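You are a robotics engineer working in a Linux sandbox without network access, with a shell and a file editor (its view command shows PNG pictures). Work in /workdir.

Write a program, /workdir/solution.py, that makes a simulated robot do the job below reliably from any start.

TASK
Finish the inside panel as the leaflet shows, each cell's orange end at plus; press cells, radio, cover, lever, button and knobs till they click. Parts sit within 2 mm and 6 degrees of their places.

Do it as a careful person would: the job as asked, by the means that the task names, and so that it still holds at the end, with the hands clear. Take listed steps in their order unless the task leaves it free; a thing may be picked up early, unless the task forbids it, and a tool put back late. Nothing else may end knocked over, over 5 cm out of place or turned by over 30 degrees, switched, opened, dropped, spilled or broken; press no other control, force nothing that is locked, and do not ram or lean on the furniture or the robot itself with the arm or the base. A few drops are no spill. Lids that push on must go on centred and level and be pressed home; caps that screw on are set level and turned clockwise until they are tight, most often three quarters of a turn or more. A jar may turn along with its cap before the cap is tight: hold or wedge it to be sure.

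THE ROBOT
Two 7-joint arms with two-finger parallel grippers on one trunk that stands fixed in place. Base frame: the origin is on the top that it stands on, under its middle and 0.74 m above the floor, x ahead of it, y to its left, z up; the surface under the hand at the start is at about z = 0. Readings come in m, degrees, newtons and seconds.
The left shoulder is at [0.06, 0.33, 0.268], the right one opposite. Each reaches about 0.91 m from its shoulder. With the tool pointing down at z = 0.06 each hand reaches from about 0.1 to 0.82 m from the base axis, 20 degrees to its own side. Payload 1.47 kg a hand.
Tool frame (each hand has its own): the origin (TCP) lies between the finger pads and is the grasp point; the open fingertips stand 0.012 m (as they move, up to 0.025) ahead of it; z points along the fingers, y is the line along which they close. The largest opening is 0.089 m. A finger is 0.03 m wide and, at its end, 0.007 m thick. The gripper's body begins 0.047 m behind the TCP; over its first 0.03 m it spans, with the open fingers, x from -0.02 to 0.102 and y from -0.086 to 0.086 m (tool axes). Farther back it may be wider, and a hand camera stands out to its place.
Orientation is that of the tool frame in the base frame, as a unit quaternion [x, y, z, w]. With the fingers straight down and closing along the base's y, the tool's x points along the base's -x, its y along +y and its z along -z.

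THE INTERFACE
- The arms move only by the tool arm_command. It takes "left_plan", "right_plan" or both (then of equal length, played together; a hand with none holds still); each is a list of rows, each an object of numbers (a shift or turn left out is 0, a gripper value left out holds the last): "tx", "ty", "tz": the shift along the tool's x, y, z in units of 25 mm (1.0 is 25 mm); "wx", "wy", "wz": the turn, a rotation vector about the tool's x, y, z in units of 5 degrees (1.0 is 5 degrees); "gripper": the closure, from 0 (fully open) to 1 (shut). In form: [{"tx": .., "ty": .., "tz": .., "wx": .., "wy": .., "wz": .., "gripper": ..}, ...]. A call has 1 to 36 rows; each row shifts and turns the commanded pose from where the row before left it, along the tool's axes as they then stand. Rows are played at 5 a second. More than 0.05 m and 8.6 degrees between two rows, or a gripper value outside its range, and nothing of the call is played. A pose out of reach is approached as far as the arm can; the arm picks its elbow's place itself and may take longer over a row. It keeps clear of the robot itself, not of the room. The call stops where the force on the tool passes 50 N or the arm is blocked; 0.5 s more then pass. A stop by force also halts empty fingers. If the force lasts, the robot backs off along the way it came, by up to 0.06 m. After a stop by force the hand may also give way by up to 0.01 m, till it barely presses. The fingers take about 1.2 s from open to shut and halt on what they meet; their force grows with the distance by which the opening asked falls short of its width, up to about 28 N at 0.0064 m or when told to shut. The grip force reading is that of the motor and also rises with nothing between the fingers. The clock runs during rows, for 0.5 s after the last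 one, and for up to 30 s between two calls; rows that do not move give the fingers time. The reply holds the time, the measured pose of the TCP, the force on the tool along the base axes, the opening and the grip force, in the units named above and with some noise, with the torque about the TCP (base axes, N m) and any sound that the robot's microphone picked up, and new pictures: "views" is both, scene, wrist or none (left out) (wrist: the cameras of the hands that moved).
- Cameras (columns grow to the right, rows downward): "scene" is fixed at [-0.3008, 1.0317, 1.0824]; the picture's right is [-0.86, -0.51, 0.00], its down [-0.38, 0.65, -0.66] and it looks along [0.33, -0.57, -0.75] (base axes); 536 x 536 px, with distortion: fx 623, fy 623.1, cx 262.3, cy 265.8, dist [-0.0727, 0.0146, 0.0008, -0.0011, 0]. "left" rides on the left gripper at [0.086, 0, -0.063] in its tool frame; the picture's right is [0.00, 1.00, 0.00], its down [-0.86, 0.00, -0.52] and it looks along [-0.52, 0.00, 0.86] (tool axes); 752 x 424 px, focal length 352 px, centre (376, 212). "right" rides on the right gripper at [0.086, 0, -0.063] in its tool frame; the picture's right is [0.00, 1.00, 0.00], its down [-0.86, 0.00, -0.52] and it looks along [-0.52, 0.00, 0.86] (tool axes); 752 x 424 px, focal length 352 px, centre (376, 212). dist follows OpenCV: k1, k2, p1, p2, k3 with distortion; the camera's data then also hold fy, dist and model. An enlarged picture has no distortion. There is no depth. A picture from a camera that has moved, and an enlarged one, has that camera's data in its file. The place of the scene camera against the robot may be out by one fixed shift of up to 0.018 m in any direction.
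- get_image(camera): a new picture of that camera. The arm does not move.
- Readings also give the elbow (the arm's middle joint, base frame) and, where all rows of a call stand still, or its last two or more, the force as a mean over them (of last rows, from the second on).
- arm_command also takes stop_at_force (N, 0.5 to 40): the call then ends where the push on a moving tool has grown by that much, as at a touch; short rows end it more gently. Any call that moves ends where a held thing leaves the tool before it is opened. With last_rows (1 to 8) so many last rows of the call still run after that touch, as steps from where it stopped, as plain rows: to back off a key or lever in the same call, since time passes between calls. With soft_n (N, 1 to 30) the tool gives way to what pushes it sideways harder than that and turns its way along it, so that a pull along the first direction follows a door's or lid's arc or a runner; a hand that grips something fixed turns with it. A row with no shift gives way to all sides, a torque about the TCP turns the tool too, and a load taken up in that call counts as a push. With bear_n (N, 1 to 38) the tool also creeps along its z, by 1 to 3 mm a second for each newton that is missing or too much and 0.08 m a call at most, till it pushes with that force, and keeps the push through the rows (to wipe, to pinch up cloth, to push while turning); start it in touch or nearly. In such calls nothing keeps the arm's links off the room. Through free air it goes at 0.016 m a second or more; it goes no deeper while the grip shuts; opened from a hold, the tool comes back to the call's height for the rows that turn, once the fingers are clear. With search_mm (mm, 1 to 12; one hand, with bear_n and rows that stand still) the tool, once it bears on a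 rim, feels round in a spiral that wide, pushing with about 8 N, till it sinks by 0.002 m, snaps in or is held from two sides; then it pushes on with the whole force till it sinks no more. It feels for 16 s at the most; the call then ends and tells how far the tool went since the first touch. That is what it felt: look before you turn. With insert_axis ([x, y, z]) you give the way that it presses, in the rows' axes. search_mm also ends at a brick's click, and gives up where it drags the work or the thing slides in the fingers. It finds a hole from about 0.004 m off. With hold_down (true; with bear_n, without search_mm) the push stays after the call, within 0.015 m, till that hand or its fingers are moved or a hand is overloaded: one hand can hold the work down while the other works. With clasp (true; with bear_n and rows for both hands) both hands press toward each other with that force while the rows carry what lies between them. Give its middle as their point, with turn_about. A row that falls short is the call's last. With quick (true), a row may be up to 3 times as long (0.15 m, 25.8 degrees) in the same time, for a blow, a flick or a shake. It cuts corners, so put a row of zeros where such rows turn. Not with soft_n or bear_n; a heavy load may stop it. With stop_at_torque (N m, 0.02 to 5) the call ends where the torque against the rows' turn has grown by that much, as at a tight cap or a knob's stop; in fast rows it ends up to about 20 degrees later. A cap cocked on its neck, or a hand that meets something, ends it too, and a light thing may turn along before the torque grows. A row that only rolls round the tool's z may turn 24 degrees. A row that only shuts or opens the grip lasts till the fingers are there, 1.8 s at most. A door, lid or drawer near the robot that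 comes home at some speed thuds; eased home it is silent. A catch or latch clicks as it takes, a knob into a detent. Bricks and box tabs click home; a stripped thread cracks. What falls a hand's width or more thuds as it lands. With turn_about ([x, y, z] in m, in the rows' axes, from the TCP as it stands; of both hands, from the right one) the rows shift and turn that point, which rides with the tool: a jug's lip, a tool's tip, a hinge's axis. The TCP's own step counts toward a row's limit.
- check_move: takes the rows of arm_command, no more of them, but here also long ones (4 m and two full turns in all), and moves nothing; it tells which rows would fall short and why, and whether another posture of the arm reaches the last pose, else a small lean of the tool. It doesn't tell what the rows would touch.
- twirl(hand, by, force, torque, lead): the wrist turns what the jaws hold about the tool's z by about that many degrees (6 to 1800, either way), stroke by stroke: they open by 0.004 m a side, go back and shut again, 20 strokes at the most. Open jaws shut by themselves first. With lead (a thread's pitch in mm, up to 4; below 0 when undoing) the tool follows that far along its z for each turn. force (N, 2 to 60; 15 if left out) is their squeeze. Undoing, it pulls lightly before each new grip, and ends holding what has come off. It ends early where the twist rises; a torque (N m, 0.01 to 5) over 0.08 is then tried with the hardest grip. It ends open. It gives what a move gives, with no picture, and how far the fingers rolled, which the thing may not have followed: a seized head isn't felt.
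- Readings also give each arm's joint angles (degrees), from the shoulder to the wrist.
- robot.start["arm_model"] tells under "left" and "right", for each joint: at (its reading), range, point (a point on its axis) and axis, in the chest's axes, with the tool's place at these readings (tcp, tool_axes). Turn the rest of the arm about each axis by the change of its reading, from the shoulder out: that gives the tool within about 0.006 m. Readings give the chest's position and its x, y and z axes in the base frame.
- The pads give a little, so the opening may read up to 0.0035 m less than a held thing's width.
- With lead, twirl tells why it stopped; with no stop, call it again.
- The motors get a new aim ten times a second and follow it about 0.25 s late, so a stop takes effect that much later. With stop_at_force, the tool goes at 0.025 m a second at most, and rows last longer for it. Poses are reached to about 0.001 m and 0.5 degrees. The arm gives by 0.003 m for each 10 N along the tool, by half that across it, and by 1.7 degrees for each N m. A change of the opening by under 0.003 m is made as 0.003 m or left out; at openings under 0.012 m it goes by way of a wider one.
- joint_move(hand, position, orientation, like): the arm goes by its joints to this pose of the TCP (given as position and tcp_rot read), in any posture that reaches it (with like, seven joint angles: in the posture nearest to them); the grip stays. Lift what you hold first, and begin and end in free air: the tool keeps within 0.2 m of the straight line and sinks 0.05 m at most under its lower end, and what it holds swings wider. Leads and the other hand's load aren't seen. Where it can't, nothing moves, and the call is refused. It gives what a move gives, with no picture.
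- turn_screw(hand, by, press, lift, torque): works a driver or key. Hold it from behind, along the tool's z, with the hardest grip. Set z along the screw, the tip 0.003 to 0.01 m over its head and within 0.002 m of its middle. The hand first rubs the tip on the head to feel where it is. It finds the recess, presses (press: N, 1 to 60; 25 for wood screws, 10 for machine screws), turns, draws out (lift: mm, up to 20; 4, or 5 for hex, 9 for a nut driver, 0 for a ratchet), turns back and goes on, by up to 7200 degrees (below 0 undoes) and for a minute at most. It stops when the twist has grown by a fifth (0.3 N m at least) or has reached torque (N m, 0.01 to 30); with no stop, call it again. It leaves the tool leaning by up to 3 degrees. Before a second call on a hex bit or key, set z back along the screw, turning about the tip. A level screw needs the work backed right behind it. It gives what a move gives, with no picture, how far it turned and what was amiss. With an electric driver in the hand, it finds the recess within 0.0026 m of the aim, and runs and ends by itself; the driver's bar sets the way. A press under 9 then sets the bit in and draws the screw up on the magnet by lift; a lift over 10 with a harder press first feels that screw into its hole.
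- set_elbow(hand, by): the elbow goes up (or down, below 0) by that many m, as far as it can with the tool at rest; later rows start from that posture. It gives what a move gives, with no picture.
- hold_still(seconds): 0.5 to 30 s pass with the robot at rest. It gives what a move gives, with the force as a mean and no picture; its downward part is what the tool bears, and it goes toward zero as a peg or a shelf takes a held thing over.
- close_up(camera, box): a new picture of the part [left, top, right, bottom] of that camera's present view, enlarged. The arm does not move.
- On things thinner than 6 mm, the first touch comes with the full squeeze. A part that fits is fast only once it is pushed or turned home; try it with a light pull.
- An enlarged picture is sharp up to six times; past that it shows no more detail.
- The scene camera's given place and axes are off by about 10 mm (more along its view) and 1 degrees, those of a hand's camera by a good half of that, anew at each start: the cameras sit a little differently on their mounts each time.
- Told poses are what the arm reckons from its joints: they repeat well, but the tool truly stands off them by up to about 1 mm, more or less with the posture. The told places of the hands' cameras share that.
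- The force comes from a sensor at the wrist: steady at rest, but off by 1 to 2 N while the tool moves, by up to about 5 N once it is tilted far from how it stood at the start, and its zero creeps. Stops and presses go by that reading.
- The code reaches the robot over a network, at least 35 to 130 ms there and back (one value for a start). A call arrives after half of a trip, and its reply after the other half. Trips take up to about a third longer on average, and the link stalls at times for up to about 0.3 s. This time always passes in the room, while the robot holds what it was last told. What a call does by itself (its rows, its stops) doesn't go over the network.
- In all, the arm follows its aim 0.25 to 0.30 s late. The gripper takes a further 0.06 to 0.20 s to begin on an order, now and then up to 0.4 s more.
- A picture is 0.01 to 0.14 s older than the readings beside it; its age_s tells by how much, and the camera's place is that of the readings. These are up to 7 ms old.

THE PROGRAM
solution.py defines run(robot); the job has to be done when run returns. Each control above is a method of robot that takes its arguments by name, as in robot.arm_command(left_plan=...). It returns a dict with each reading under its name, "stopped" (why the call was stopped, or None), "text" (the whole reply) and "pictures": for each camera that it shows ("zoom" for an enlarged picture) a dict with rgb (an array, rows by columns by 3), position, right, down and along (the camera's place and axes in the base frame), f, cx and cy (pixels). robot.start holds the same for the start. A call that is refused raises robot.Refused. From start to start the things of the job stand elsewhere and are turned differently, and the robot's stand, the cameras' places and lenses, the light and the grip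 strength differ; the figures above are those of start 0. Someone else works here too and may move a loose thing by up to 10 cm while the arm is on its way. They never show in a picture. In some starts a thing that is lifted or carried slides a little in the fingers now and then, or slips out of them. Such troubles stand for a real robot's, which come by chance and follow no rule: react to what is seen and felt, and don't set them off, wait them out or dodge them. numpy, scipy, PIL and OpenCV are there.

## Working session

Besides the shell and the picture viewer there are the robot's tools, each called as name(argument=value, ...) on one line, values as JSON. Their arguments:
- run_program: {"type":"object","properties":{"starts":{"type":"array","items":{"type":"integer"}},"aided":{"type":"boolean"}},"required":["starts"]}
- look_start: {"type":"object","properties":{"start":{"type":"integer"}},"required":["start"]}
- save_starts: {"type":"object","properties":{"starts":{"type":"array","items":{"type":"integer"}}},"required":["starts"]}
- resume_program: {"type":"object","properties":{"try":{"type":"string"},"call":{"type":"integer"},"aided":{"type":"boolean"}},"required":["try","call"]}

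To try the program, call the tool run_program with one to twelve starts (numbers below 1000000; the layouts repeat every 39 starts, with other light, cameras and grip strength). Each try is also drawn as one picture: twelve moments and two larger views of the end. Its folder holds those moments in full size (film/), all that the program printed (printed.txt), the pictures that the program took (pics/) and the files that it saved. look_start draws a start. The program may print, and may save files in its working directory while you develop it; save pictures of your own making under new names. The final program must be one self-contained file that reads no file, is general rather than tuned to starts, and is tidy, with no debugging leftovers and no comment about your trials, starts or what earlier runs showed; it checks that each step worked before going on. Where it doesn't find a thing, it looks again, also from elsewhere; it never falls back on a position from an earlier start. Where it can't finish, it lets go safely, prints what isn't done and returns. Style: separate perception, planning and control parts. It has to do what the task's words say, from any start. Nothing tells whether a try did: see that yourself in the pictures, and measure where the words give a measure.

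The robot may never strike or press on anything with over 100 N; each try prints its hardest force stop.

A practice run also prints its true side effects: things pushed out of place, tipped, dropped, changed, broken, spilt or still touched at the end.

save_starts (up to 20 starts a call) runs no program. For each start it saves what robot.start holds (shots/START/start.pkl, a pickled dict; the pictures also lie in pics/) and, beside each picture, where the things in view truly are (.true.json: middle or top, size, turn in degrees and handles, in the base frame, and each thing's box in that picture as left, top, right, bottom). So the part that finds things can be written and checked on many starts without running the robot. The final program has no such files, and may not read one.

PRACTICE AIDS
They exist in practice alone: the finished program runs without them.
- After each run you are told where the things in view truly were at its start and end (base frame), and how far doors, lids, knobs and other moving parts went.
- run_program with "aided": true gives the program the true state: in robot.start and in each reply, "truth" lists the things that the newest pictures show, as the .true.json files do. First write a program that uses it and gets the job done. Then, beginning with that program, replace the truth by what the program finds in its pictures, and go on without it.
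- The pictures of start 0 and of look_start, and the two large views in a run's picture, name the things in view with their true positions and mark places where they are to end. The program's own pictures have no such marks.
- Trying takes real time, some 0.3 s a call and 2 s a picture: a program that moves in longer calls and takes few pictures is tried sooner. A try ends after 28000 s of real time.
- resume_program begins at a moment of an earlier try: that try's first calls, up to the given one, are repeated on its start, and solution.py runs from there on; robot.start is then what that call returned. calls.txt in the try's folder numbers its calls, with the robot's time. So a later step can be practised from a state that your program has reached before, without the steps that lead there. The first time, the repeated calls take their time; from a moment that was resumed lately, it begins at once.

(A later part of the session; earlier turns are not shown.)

```bash
cd /workdir && ls -la src dev && wc -l src/*.py
```

```text
dev:
total 44964
drwxr-xr-x 2 agent agent    4096 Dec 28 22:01 .
drwxr-xr-x 9 agent agent    4096 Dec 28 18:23 ..
-rw-r--r-- 1 agent agent    2457 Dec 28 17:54 ba.py
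-rw-r--r-- 1 agent agent    4057 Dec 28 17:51 base.py
-rwxr-xr-x 1 agent agent     317 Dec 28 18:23 build.sh
-rw-r--r-- 1 agent agent    1055 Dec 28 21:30 cache_furn39.pkl
-rw-r--r-- 1 agent agent    1087 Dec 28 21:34 cache_furn43.pkl
-rw-r--r-- 1 agent agent    1087 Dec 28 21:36 cache_furn45.pkl
-rw-r--r-- 1 agent agent    1103 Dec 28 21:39 cache_furn47.pkl
-rw-r--r-- 1 agent agent    1170 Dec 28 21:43 cache_furn50.pkl
-rw-r--r-- 1 agent agent    1154 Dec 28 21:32 cache_furn57.pkl
-rw-r--r-- 1 agent agent    1087 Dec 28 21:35 cache_furn61.pkl
-rw-r--r-- 1 agent agent    1154 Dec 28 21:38 cache_furn64.pkl
-rw-r--r-- 1 agent agent    1154 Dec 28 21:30 cache_furn69.pkl
-rw-r--r-- 1 agent agent    7569 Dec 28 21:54 dbg.py
-rw-r--r-- 1 agent agent     653 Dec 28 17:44 e1.py
-rw-r--r-- 1 agent agent    1454 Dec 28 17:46 e2.py
-rw-r--r-- 1 agent agent    1215 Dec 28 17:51 e3.py
-rw-r--r-- 1 agent agent     840 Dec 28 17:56 e4.py
-rw-r--r-- 1 agent agent    1243 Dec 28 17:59 e5.py
-rw-r--r-- 1 agent agent     991 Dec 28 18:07 e6.py
-rw-r--r-- 1 agent agent  956713 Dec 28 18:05 fit_button.pkl
-rw-r--r-- 1 agent agent 4783082 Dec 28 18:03 fit_carrier.pkl
-rw-r--r-- 1 agent agent 3826490 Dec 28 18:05 fit_cass.pkl
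-rw-r--r-- 1 agent agent 2869898 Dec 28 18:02 fit_cell.pkl
-rw-r--r-- 1 agent agent 2869898 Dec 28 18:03 fit_cover.pkl
-rw-r--r-- 1 agent agent 7652858 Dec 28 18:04 fit_housing.pkl
-rw-r--r-- 1 agent agent 3826490 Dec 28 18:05 fit_lever.pkl
-rw-r--r-- 1 agent agent 2869898 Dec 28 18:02 fit_radio.pkl
-rw-r--r-- 1 agent agent 3826490 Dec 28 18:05 fit_red.pkl
-rw-r--r-- 1 agent agent 1913306 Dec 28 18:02 fit_spindle.pkl
-rw-r--r-- 1 agent agent 4783082 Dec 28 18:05 fit_thumb.pkl
-rw-r--r-- 1 agent agent    2210 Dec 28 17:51 kin.py
-rw-r--r-- 1 agent agent   45139 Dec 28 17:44 lay0.png
-rw-r--r-- 1 agent agent   43939 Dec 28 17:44 lay20.png
-rw-r--r-- 1 agent agent    1467 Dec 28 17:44 layouts.py
-rw-r--r-- 1 agent agent 2967398 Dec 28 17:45 leaf_all.png
-rw-r--r-- 1 agent agent     618 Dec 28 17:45 leafrect.py
-rw-r--r-- 1 agent agent    4163 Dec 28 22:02 lib.py
-rw-r--r-- 1 agent agent 1296958 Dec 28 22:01 m1.png
-rw-r--r-- 1 agent agent 1247966 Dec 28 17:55 m2.png
-rw-r--r-- 1 agent agent     558 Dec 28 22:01 mj.py
-rw-r--r-- 1 agent agent     580 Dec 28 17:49 mont.py
-rw-r--r-- 1 agent agent     293 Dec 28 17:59 mount0.pkl
-rw-r--r-- 1 agent agent    4753 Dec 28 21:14 mounts.pkl
-rw-r--r-- 1 agent agent     968 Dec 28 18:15 ortho.py
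-rw-r--r-- 1 agent agent     549 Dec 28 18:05 p1.txt
-rw-r--r-- 1 agent agent     765 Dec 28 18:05 p2.txt
-rw-r--r-- 1 agent agent    6217 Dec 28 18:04 param.py
-rw-r--r-- 1 agent agent    1991 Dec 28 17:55 rect.py
-rw-r--r-- 1 agent agent     588 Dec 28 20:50 t1.py
-rw-r--r-- 1 agent agent    1737 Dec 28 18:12 t_arm.py
-rw-r--r-- 1 agent agent     980 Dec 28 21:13 t_cal.py
-rw-r--r-- 1 agent agent     990 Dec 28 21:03 t_case.py
-rw-r--r-- 1 agent agent    1491 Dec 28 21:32 t_fine.py
-rw-r--r-- 1 agent agent     711 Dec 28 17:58 t_fing.py
-rw-r--r-- 1 agent agent     904 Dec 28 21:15 t_furn.py
-rw-r--r-- 1 agent agent    1425 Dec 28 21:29 t_guess.py
-rw-r--r-- 1 agent agent    1284 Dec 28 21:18 t_patch.py
-rw-r--r-- 1 agent agent     926 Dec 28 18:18 t_plan.py
-rw-r--r-- 1 agent agent     687 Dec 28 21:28 t_rest.py
-rw-r--r-- 1 agent agent     996 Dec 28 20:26 t_self.py
-rw-r--r-- 1 agent agent     841 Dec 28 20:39 t_self2.py
-rw-r--r-- 1 agent agent    1598 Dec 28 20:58 truth.py
-rw-r--r-- 1 agent agent    6914 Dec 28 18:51 x0.py
-rw-r--r-- 1 agent agent    2556 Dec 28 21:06 x1.py
-rw-r--r-- 1 agent agent     858 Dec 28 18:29 x2.py

src:
total 144
drwxr-xr-x 2 agent agent  4096 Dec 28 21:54 .
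drwxr-xr-x 9 agent agent  4096 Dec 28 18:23 ..
-rw-r--r-- 1 agent agent  7415 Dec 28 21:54 a_geometry.py
-rw-r--r-- 1 agent agent  2868 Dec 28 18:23 b1_hand.py
-rw-r--r-- 1 agent agent  9706 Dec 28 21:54 b2_parts.py
-rw-r--r-- 1 agent agent  5870 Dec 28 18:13 b3_arm.py
-rw-r--r-- 1 agent agent  3382 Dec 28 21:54 b4_world.py
-rw-r--r-- 1 agent agent 10307 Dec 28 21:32 c1_fit.py
-rw-r--r-- 1 agent agent  7275 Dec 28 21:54 c2_chart.py
-rw-r--r-- 1 agent agent 10439 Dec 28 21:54 c3_parts.py
-rw-r--r-- 1 agent agent  3488 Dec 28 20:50 d1_grips.py
-rw-r--r-- 1 agent agent 10203 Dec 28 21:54 d2_room.py
-rw-r--r-- 1 agent agent 16350 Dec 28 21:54 d3_moves.py
-rw-r--r-- 1 agent agent  4867 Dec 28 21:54 e1_rig.py
-rw-r--r-- 1 agent agent  2447 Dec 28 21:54 e2_mover.py
-rw-r--r-- 1 agent agent  6905 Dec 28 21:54 e3_scout.py
-rw-r--r-- 1 agent agent  9000 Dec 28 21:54 e4_fitter.py
-rw-r--r-- 1 agent agent  2764 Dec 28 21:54 f_job.py
   191 src/a_geometry.py
    57 src/b1_hand.py
   176 src/b2_parts.py
   105 src/b3_arm.py
    88 src/b4_world.py
   189 src/c1_fit.py
   128 src/c2_chart.py
   191 src/c3_parts.py
    67 src/d1_grips.py
   181 src/d2_room.py
   271 src/d3_moves.py
    97 src/e1_rig.py
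    55 src/e2_mover.py
   128 src/e3_scout.py
   176 src/e4_fitter.py
    73 src/f_job.py
  2173 total
```

```bash
cd /workdir && cat src/a_geometry.py src/b1_hand.py src/b2_parts.py
```

```text
"""Assembles the inside panel as its leaflet shows.

Lengths are in millimetres and angles in degrees; poses are 4 x 4 matrices.
The parts of this file: geometry, models, perception, planning, control and the job.
"""
import contextlib
import copy
import functools
import itertools
from dataclasses import dataclass, field, replace

import cv2
import numpy as np
from scipy import ndimage
from scipy.sparse.csgraph import dijkstra
from scipy.spatial import ConvexHull
from scipy.spatial.transform import Rotation


# ======================================================================================
# Geometry
# ======================================================================================

X, Y, Z = np.eye(3)


def pose(position=(0, 0, 0), rotation=np.eye(3)):
    T = np.eye(4)
    T[:3, :3], T[:3, 3] = rotation, position
    return T


def shift(x=0.0, y=0.0, z=0.0):
    return pose((x, y, z))


def turn(axis, angle):
    return pose(rotation=Rotation.from_rotvec(np.asarray(axis) * angle, degrees=True).as_matrix())


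def twist(six):
    """The pose for a shift and a rotation vector."""
    return pose(six[:3], Rotation.from_rotvec(six[3:], degrees=True).as_matrix())


def untwist(T):
    return np.r_[T[:3, 3], Rotation.from_matrix(T[:3, :3]).as_rotvec(degrees=True)]


inverse = np.linalg.inv


def carry(T, points):
    """The points as one pose moves them, or as each of several poses does."""
    points = np.asarray(points, float)
    moved = points @ np.swapaxes(T[..., :3, :3], -1, -2)
    return moved + (T[..., :3, 3] if points.ndim == 1 else T[..., None, :3, 3])


def norm(v):
    return np.linalg.norm(v, axis=-1)


def unit(v):
    return v / np.maximum(norm(v), 1e-12)[..., None]


def apart(A, B):
    """Distance and angle between two poses."""
    six = untwist(inverse(A) @ B)
    return norm(six[:3]), norm(six[3:])


def tilt_of(direction):
    """Angle between a direction and straight up."""
    return np.degrees(np.arccos(np.clip(direction[..., 2], -1, 1)))


def rectangle(x, y, corner=0.0):
    """Outline of a rectangle about the origin, its corners rounded by the given radius."""
    if not corner:
        return np.array([[x, y], [-x, y], [-x, -y], [x, -y]]) / 2
    angles = np.radians([90 * k + a for k in range(4) for a in (0, 30, 60, 90)])
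    centres = np.repeat(rectangle(x - 2 * corner, y - 2 * corner), 4, axis=0)
    return centres + corner * np.c_[np.cos(angles), np.sin(angles)]


def circle(diameter, sides=24):
    angles = np.arange(sides) * 2 * np.pi / sides
    return diameter / 2 * np.c_[np.cos(angles), np.sin(angles)]


def at_height(outline, z):
    return np.c_[outline, np.full(len(outline), float(z))]


def loft(*layers):
    """Corners of the convex solid through the given (outline, height) layers."""
    return np.concatenate([at_height(outline, z) for outline, z in layers])


def slab(x, y, low, high, corner=0.0, top=0.0, bottom=0.0, at=(0, 0)):
    """A rectangular solid; top and bottom are the chamfers of its two ends."""
    def outline(inset):
        return rectangle(x - 2 * inset, y - 2 * inset, corner and max(corner - inset, 0.3)) + at
    return loft((outline(bottom), low), (outline(0), low + bottom), (outline(0), high - top), (outline(top), high))


def disc(diameter, low, high, top=0.0, bottom=0.0, sides=24):
    insets = (bottom, low), (0, low + bottom), (0, high - top), (top, high)
    return loft(*[(circle(diameter - 2 * inset, sides), z) for inset, z in insets])


def block(xs, ys, zs):
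    return np.array(np.meshgrid(xs, ys, zs), float).reshape(3, -1).T


def lattice(low, high, pitch):
    """Points that fill a box, its faces included."""
    return block(*[np.linspace(a, b, int(np.ceil((b - a) / pitch)) + 1) for a, b in zip(low, high)])


class Solid:
    """A convex solid with its faces and edges."""

    def __init__(self, corners):
        hull = ConvexHull(corners)
        self.corners = corners[hull.vertices]
        self.planes = np.unique(hull.equations.round(5), axis=0)
        self.edges = []
        for face, neighbours in enumerate(hull.neighbors):
            for k, other in enumerate(neighbours):
                one, two = hull.equations[face, :3], hull.equations[other, :3]
                if other > face and one @ two < 0.9995:
                    self.edges.append((*corners[np.delete(hull.simplices[face], k)], one, two))

    def hides(self, points, eye, skin=0.08):
        """Whether the solid stands between each point and the eye."""
        height = points @ self.planes[:, :3].T + self.planes[:, 3] + skin
        rate = (eye - points) @ self.planes[:, :3].T
        crossing = -height / np.where(np.abs(rate) < 1e-9, 1e-9, rate)
        enter = np.where(rate <= -1e-9, crossing, 0).max(axis=1)
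        leave = np.where(rate > -1e-9, crossing, 1).min(axis=1)
        return enter < leave

    def distance(self, points):
        """A lower bound of the distance to the points, negative inside."""
        return (points @ self.planes[:, :3].T + self.planes[:, 3]).max(axis=-1)

    def roof(self, T, places):
        """Height of the solid's top over each place (x, y) when it stands at T; nothing where it isn't."""
        planes = self.planes @ inverse(T)
        slope = np.where(np.abs(planes[:, 2]) < 1e-4, 1e-4, planes[:, 2])
        level = -(places @ planes[:, :2].T + planes[:, 3]) / slope
        top, bottom = level[..., slope > 0].min(axis=-1), level[..., slope < 0].max(axis=-1)
        return np.where(top >= bottom, top, 0.0)


class Shape:
    """Convex solids and outlines drawn on them, sampled into the edge points that a camera can see."""

    def __init__(self, solids, marks=(), spacing=1.0):
        self.solids, self.spacing = [Solid(corners) for corners in solids], spacing
        self.corners = np.concatenate([solid.corners for solid in self.solids])
        self.low, self.high = self.corners.min(axis=0), self.corners.max(axis=0)
        self.middle = (self.low + self.high) / 2
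        self.radius = norm(self.corners - self.middle).max()
        edges = [(*edge, 0.0) for solid in self.solids for edge in solid.edges]
        for loop, facing in marks:
            edges += [(a, b, facing, facing, 1.5) for a, b in zip(loop, np.roll(loop, -1, axis=0))]
        rows = []
        for a, b, one, two, lift in edges:
            count = int(norm(b - a) / spacing + 0.6)
            rows += [np.r_[a + (b - a) * (k + 0.5) / count, unit(b - a), one, two, lift] for k in range(count)]
        rows = np.array(rows)
        self.points, self.tangents, self.one, self.two, self.lift = np.split(rows, [3, 6, 9, 12], axis=1)
        self.crease = ((self.one * self.two).sum(axis=1) < 0.8) | (self.lift[:, 0] > 0)

    def hides(self, points, eye, skin=0.08):
        return np.any([solid.hides(points, eye, skin) for solid in self.solids], axis=0)

    def distance(self, points):
        return np.min([solid.distance(points) for solid in self.solids], axis=0)

    def seen_from(self, eye):
        """Indices of the edge points in sight, and which of them lie on the rim of their solid."""
        sight = unit(eye - self.points)
        one, two = (self.one * sight).sum(axis=1) > 0, (self.two * sight).sum(axis=1) > 0
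        index = np.flatnonzero(np.where(self.crease, one | two, one ^ two))
        index = index[~self.hides(self.points[index] + self.lift[index] * self.one[index], eye)]
        return index, (one ^ two)[index]
# ======================================================================================
# Models: the hand
# ======================================================================================

FULL_GAP = 88.8
CAMERA = pose((86.2, 0, -62.9), Rotation.from_euler('zy', (90, -31.05), degrees=True).as_matrix())
FOCAL, PICTURE = 351.5, np.array([752, 424])
DOWN = turn(Y, 180)


def tip_reach(gap):
    """How far the fingertips stand ahead of the TCP; the linkage swings them on a circle."""
    return np.sqrt(55.0 ** 2 - (gap / 2 - 9.0) ** 2) - 30.0


@functools.cache
def finger_shape(gap, ends_only=False):
    """Both fingers in the tool frame."""
    tip, solids = tip_reach(gap), []
    for side in (1, -1):
        for plate in (slab(32, 40, 2, 7, corner=4), slab(30, 38, 0, 2, corner=3)):
            solids.append(np.c_[plate[:, 0], side * (gap / 2 + plate[:, 2]), tip - 20 + plate[:, 1]])
        if not ends_only:
            solids.append(block((-8, 8), side * (gap / 2 + np.array([7, 13.5])), (tip - 50, tip - 7)))
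            solids.append(block((-14, 14), side * (gap / 2 + np.array([2, 18])), (tip - 70, tip - 40)))
    return Shape(solids, spacing=0.7)


def hand_boxes(gap, opened):
    """Boxes (low, high) that hold the hand while it opens from one gap to another: the fingers, then the rest."""
    inner, outer, tip = gap / 2, opened / 2, max(tip_reach(gap), tip_reach(opened))
    fingers = np.array([[(-16, inner, tip - 42), (16, outer + 7, tip - 1.2)],
                        [(-13.5, inner, tip - 3), (13.5, outer + 7, tip)],
                        [(-8, inner + 7, tip - 42), (8, outer + 13.5, tip - 6.5)]])
    links = np.array([[(-16, inner, -50), (16, outer + 20, tip - 40)], [(-10, 20, -92), (10, outer + 42, -44)]])
    body = np.array([[(-24, -50, -85), (26, 50, -47)], [(-38, -50, -160), (38, 50, -85)],
                     [(-58, -18, -122), (-38, 18, -84)], [(38, -8, -130), (80, 8, -85)],
                     [(73, -16, -102), (112, 16, -62)]])
    return [np.concatenate([boxes, np.sort(boxes * [1, -1, 1], axis=1), *more])
            for boxes, more in ((fingers, []), (links, [body]))]


@functools.cache
def hand_skin(gap, opened):
    """Points on the faces of the hand's boxes: those of the fingers, and those of the rest."""
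    skins = []
    for boxes, pitch in zip(hand_boxes(gap, opened), (3.0, 12.0)):
        points = [(lattice(low, high, pitch), low, high) for low, high in boxes]
        skins.append(np.concatenate([p[((p == low) | (p == high)).any(axis=1)] for p, low, high in points]))
    return skins


def box_distance(boxes, points):
    """Distance from the nearest of the points (..., n, 3) to the nearest box."""
    points = points[..., None, :]
    outside = np.maximum(np.maximum(boxes[:, 0] - points, points - boxes[:, 1]), 0)
    return np.sqrt((outside ** 2).sum(axis=-1).min(axis=(-1, -2)))
# ======================================================================================
# Models: the parts, the housing and the furniture
#
# A part's frame has its origin at the foot of the axis along which it goes in, and is parallel to the
# housing's frame once the part is home. That lies in the middle of the housing's top, y toward the knobs.
# ======================================================================================

# Tests on a view's colour: (blue over red, want of green, brightness), all in logarithms.
HUES = {
    'blue': lambda colour: colour[..., 0] > 0.45,
    'red': lambda colour: (colour[..., 0] < -0.6) & (colour[..., 1] > 0.45),
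    'yellow': lambda colour: (colour[..., 0] < -0.6) & (colour[..., 1] < 0.45),
}


@dataclass
class Pinch:
    """Two opposite faces that the pads can take: a frame between them with its y across, and their half sizes."""
    frame: np.ndarray
    width: float
    half: tuple
    cost: float = 0.0
    leans: tuple = tuple(range(0, 360, 15))     # the directions from which the fingers may come


def pinch(across, at, width, half, cost=0.0):
    lie = {'x': turn(Z, 90), 'y': np.eye(4), 'z': turn(X, 90)}[across]
    return [Pinch(shift(*at) @ lie, width, half, cost)]


def round_pinches(diameter, low, high, cost=0.0):
    return [Pinch(shift(z=(low + high) / 2) @ turn(Z, angle), diameter, (0, (high - low) / 2), cost)
            for angle in range(0, 180, 15)]


@dataclass
class Badge:
    """What tells the ends of a part apart: points on a mark, its hue (None for print), and the turn end for end."""
    points: np.ndarray
    hue: str
    flip: np.ndarray


@dataclass(eq=False)
class Kind:
    name: str
    shape: Shape
    pinches: list
    order: int                  # in how many positions about its axis it looks the same
    seats: list                 # where it ends in the housing's frame
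    lead: float                 # how far above its seat it first meets its socket
    loose: tuple = (0,)         # how far above its seat the fingers may let it go
    clicks: bool = True
    bite: float = 3.0           # how far the pads must reach onto its faces
    axis: np.ndarray = field(default_factory=lambda: Z)
    hue: str = None
    badge: Badge = None
    base: 'Kind' = None         # the part that forms its socket, where the housing doesn't

    @property
    def turns(self):
        return np.array([turn(self.axis, 360 * k / self.order) for k in range(self.order)])

    def filling(self):
        points = lattice(self.shape.low + 0.3, self.shape.high - 0.3, max(1.2, self.shape.radius / 22))
        return points[self.shape.distance(points) < 0]


def mark(outline, z, at=(0, 0)):
    return at_height(outline + at, z), Z


def carrier_shape():
    solids = [slab(58, 90, 0, 3, bottom=0.8)] + [slab(3, 90, 2.8, 20.5, top=0.6, at=(x, 0)) for x in (27.5, -27.5)]
    solids += [slab(24, 3, 2.8, 8.5, top=0.7, at=(0, y + side)) for y in CELL_ROWS for side in (9, -9)]
    return Shape(solids, [mark(rectangle(3, 6.6), 3.3, (-16.5, y)) for y in CELL_ROWS], spacing=0.8)


def knob_kind(name, blade, diameter, shoulder, y, hue=None):
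    shape = Shape([slab(blade, 4, 0, 9.5, bottom=0.6), disc(diameter, 9, shoulder, top=1, bottom=0.8),
                   slab(diameter - 0.4, 8.2, shoulder - 0.5, 26, corner=2.2, top=1)], spacing=0.5)
    fin = (0, 0, (shoulder + 25) / 2), (25 - shoulder) / 2
    pinches = (pinch('y', fin[0], 8.2, (diameter / 2 - 2.5, fin[1]))
               + pinch('x', fin[0], diameter - 0.4, (2, fin[1]), cost=3)
               + pinch('y', (0, 0, 5), 4, (blade / 2, 4), cost=2) + pinch('x', (0, 0, 5), blade, (2, 4), cost=2)
               + round_pinches(diameter, 9.8, shoulder - 1, cost=2))
    return Kind(name, shape, pinches, 2, [shift(0, y, -9)], lead=9, loose=(0, 2), hue=hue)


CELL_ROWS = (32.25, 10.75, -10.75, -32.25)
POCKET, HUB = -110.0, 12.0
LYING = turn(Y, 90)

RADIO = Kind(
    'radio', Shape([slab(28, 10, 0, 25, bottom=0.8)], spacing=0.5),
    pinch('y', (0, 0, 13), 10, (14, 12)) + pinch('x', (0, 0, 13), 28, (5, 12), cost=0.5)
    + pinch('z', (0, 0, 12.5), 25, (13, 4.2), cost=1),
    2, [shift(0, -40, -15)], lead=15, loose=(0, 3), hue='blue',
    badge=Badge(lattice((-9, -2, 25.1), (9, 2, 25.1), 0.4), None, shift(z=25) @ turn(Y, 180)))
CARRIER = Kind(
    'carrier', carrier_shape(),
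    pinch('x', (0, 0, 10.5), 58, (45, 9.5))
    + pinch('x', (27.5, 0, 14), 3, (45, 6), cost=3) + pinch('x', (-27.5, 0, 14), 3, (45, 6), cost=3),
    1, [shift(0, POCKET, -15)], lead=15, loose=(0, 2, 4), clicks=False,
    badge=Badge(np.concatenate([lattice((16, y - 2, 3.4), (20, y + 2, 3.4), 0.8) for y in CELL_ROWS]
                               + [lattice((26.8, -40, 20.7), (28.2, 40, 20.7), 1.4)]), 'red', turn(Z, 180)))
CELL = Kind(
    'cell', Shape([carry(LYING, solid) for solid in (disc(14.26, -25, 10, bottom=0.7), disc(14.26, 10, 24.1, top=0.7),
                                                     disc(5, 21, 25, sides=12))], spacing=0.6),
    [Pinch(turn(X, roll), 14.26, (23.5, 0), abs(roll) / 15, tuple(range(135, 226, 5))) for roll in (0, 15, -15, 30, -30)],
    24, [shift(0, POCKET + y, -4.9) for y in CELL_ROWS], lead=17, loose=(7, 9, 11, 13), bite=1.2, axis=X,
    hue='yellow', base=CARRIER, badge=Badge(carry(LYING, disc(14.5, 13, 22, top=0.1, bottom=0.1)), 'yellow', turn(Z, 180)))
COVER = Kind(
    'cover', Shape([slab(66, 100, 0, 9, corner=5, top=1), slab(32, 12, 8.5, 17.7, corner=2, top=0.8)], spacing=0.8),
    pinch('y', (0, 0, 13), 12, (14, 4)) + pinch('x', (0, 0, 13), 32, (4, 4), cost=1)
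    + pinch('x', (0, 0, 4), 66, (45, 4), cost=1),
    2, [shift(0, POCKET, 0)], lead=6)
CASSETTE = Kind(
    'cassette', Shape([disc(32, 0, 9.9, top=0.2, bottom=0.5), slab(40, 6, 0, 9.9), disc(22, 9.5, 18, top=1)],
                      [mark(rectangle(10.35, 10.35), 18), mark(rectangle(8.5, 8.5), 17)], spacing=0.5),
    round_pinches(22, 10, 17) + round_pinches(32, 0.5, 9.7, cost=1),
    2, [shift(0, HUB, -10)], lead=10, loose=(0, 3), clicks=False, hue='yellow')
SPINDLE = Kind(
    'spindle', Shape([slab(8, 8, 0, 40, top=0.8, bottom=0.8)], spacing=0.5),
    pinch('x', (0, 0, 20), 8, (4, 19)) + pinch('y', (0, 0, 20), 8, (4, 19)),
    4, [shift(0, HUB, -15)], lead=23, loose=(0, 4), clicks=False, base=CASSETTE)
LEVER = Kind(
    'lever', Shape([disc(24, 0, 22.5, bottom=0.8), slab(35, 94, 22, 31, corner=5, top=1, bottom=1, at=(0, -25))],
                   [mark(circle(10.4, 12), 31), mark(circle(8.4, 12), 30)], spacing=0.7),
    pinch('x', (0, 0, 26.5), 35, (17, 3.5)) + pinch('x', (0, -42, 26.5), 35, (25, 3.5), cost=0.5)
    + pinch('z', (0, -44, 26.5), 9, (16.5, 27), cost=1) + round_pinches(24, 1, 22, cost=2),
    1, [shift(0, HUB, 8)], lead=17, base=SPINDLE)
BUTTON = Kind(
    'button', Shape([disc(8, 0, 7.5, bottom=0.7, sides=16), disc(21, 6.8, 14.5, top=1.5)], spacing=0.5),
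    round_pinches(20.6, 7.2, 13) + round_pinches(8, 0.7, 6.8, cost=1) + pinch('z', (0, 0, 7.25), 14.5, (2.4, 2.4), cost=2),
    24, [shift(0, HUB, 32)], lead=7, base=LEVER)
RED_KNOB = knob_kind('privacy knob', 8, 23, 13, 115.5, 'red')
BLACK_KNOB = knob_kind('thumb knob', 12, 27, 14, 68)

STEPS = (RADIO, CARRIER, CELL, COVER, CASSETTE, SPINDLE, LEVER, BUTTON, RED_KNOB, BLACK_KNOB)


def housing_shape():
    marks = [mark(circle(4.5, 12), 0.5, at) for at in ((26, -53.8), (-26, -53.8), (0, 157.5))]
    marks.append(mark(circle(5, 12), 0, (26, -18)))
    for wider, z in ((2, 0), (0, -1)):
        for across, along, y in ((58.4, 90.4, POCKET), (28.2, 10.2, -40), (12.3, 4.3, 68), (8.3, 4.3, 115.5)):
            marks.append(mark(rectangle(across + wider, along + wider), z, (0, y)))
        half = circle(32.9 + wider, 32)[1:16:2]
        notch = np.array([40.4 + wider, 6.4 + wider]) / 2
        half[[0, -1], 1] = notch[1]
        half = np.r_[[notch], half, [notch * [-1, 1]]]
        marks.append(mark(np.r_[half, -half], z, (0, HUB)))
    return Shape([slab(70, 335, -26, 0, corner=7.5, top=1, at=(0, -1))], marks, spacing=0.8)


HOUSING = housing_shape()
HOUSING_TOP = 35.0
POCKET_WALLS = Shape([block(xs, ys, (-26, -0.7)) for xs, ys in (
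    ((-35, 35), (POCKET + 46, 166)), ((-35, 35), (-168, POCKET - 46)), ((-35, -30), (-168, 0)), ((30, 35), (-168, 0)))], spacing=50)
FIXTURE = Shape([block((-59, 47), (-192, 192), (-35, -22)), block((-42, 42), (-175, 175), (-26, -10))], spacing=4)
HOLDER = (-35, 75, 5)       # where the spindle stands on the parts board
PARTS_BOARD = Shape([slab(140, 220, 0, 5, corner=6), slab(26, 26, 5, 18, at=HOLDER[:2]),
                     slab(22, 18, 5, 15, at=(-35, 15)), slab(22, 18, 5, 15, at=(-35, -45)),
                     slab(7.6, 7.6, 5, 20, at=(35, 73)), slab(20, 9, 5, 27, at=(35, 5)),
                     disc(16, 5, 13, sides=12) + (35, -88, 0)], spacing=2)
CELL_BOARD = Shape([slab(70, 190, 0, 5, corner=6, top=0.7)] + [slab(28, 3, 4.8, 10.5, top=0.8, at=(0, 48 * k + side))
                                                      for k in (-1.5, -0.5, 0.5, 1.5) for side in (9, -9)], spacing=2)
BOARDS, BOARD_TOP = (PARTS_BOARD, CELL_BOARD), 5.0
EASEL = Shape([np.r_[block((-96, 97), (-210, 210), (0, 3)), block((55, 97), (-210, 210), (265,))]], spacing=5)
MAST = Shape([disc(106, 0, 55), block((-140, 35), (-35, 35), (50, 102)),
              loft((circle(44, 8) + (-5, 0), 100), (circle(44, 8) + (-200, 0), 1000))], spacing=20)
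ARM_FOOT = Shape([disc(130, 0, 12), disc(96, 0, 200), block((-95, -40), (-30, 30), (0, 55))], spacing=20)
BEHIND = Shape([block((-700, -130), (-1000, 1000), (0, 330))], spacing=200)     # room that the cameras never see
AHEAD = Shape([block((360, 800), (-700, 700), (0, 268))], spacing=200)          # where the easel may stand
```

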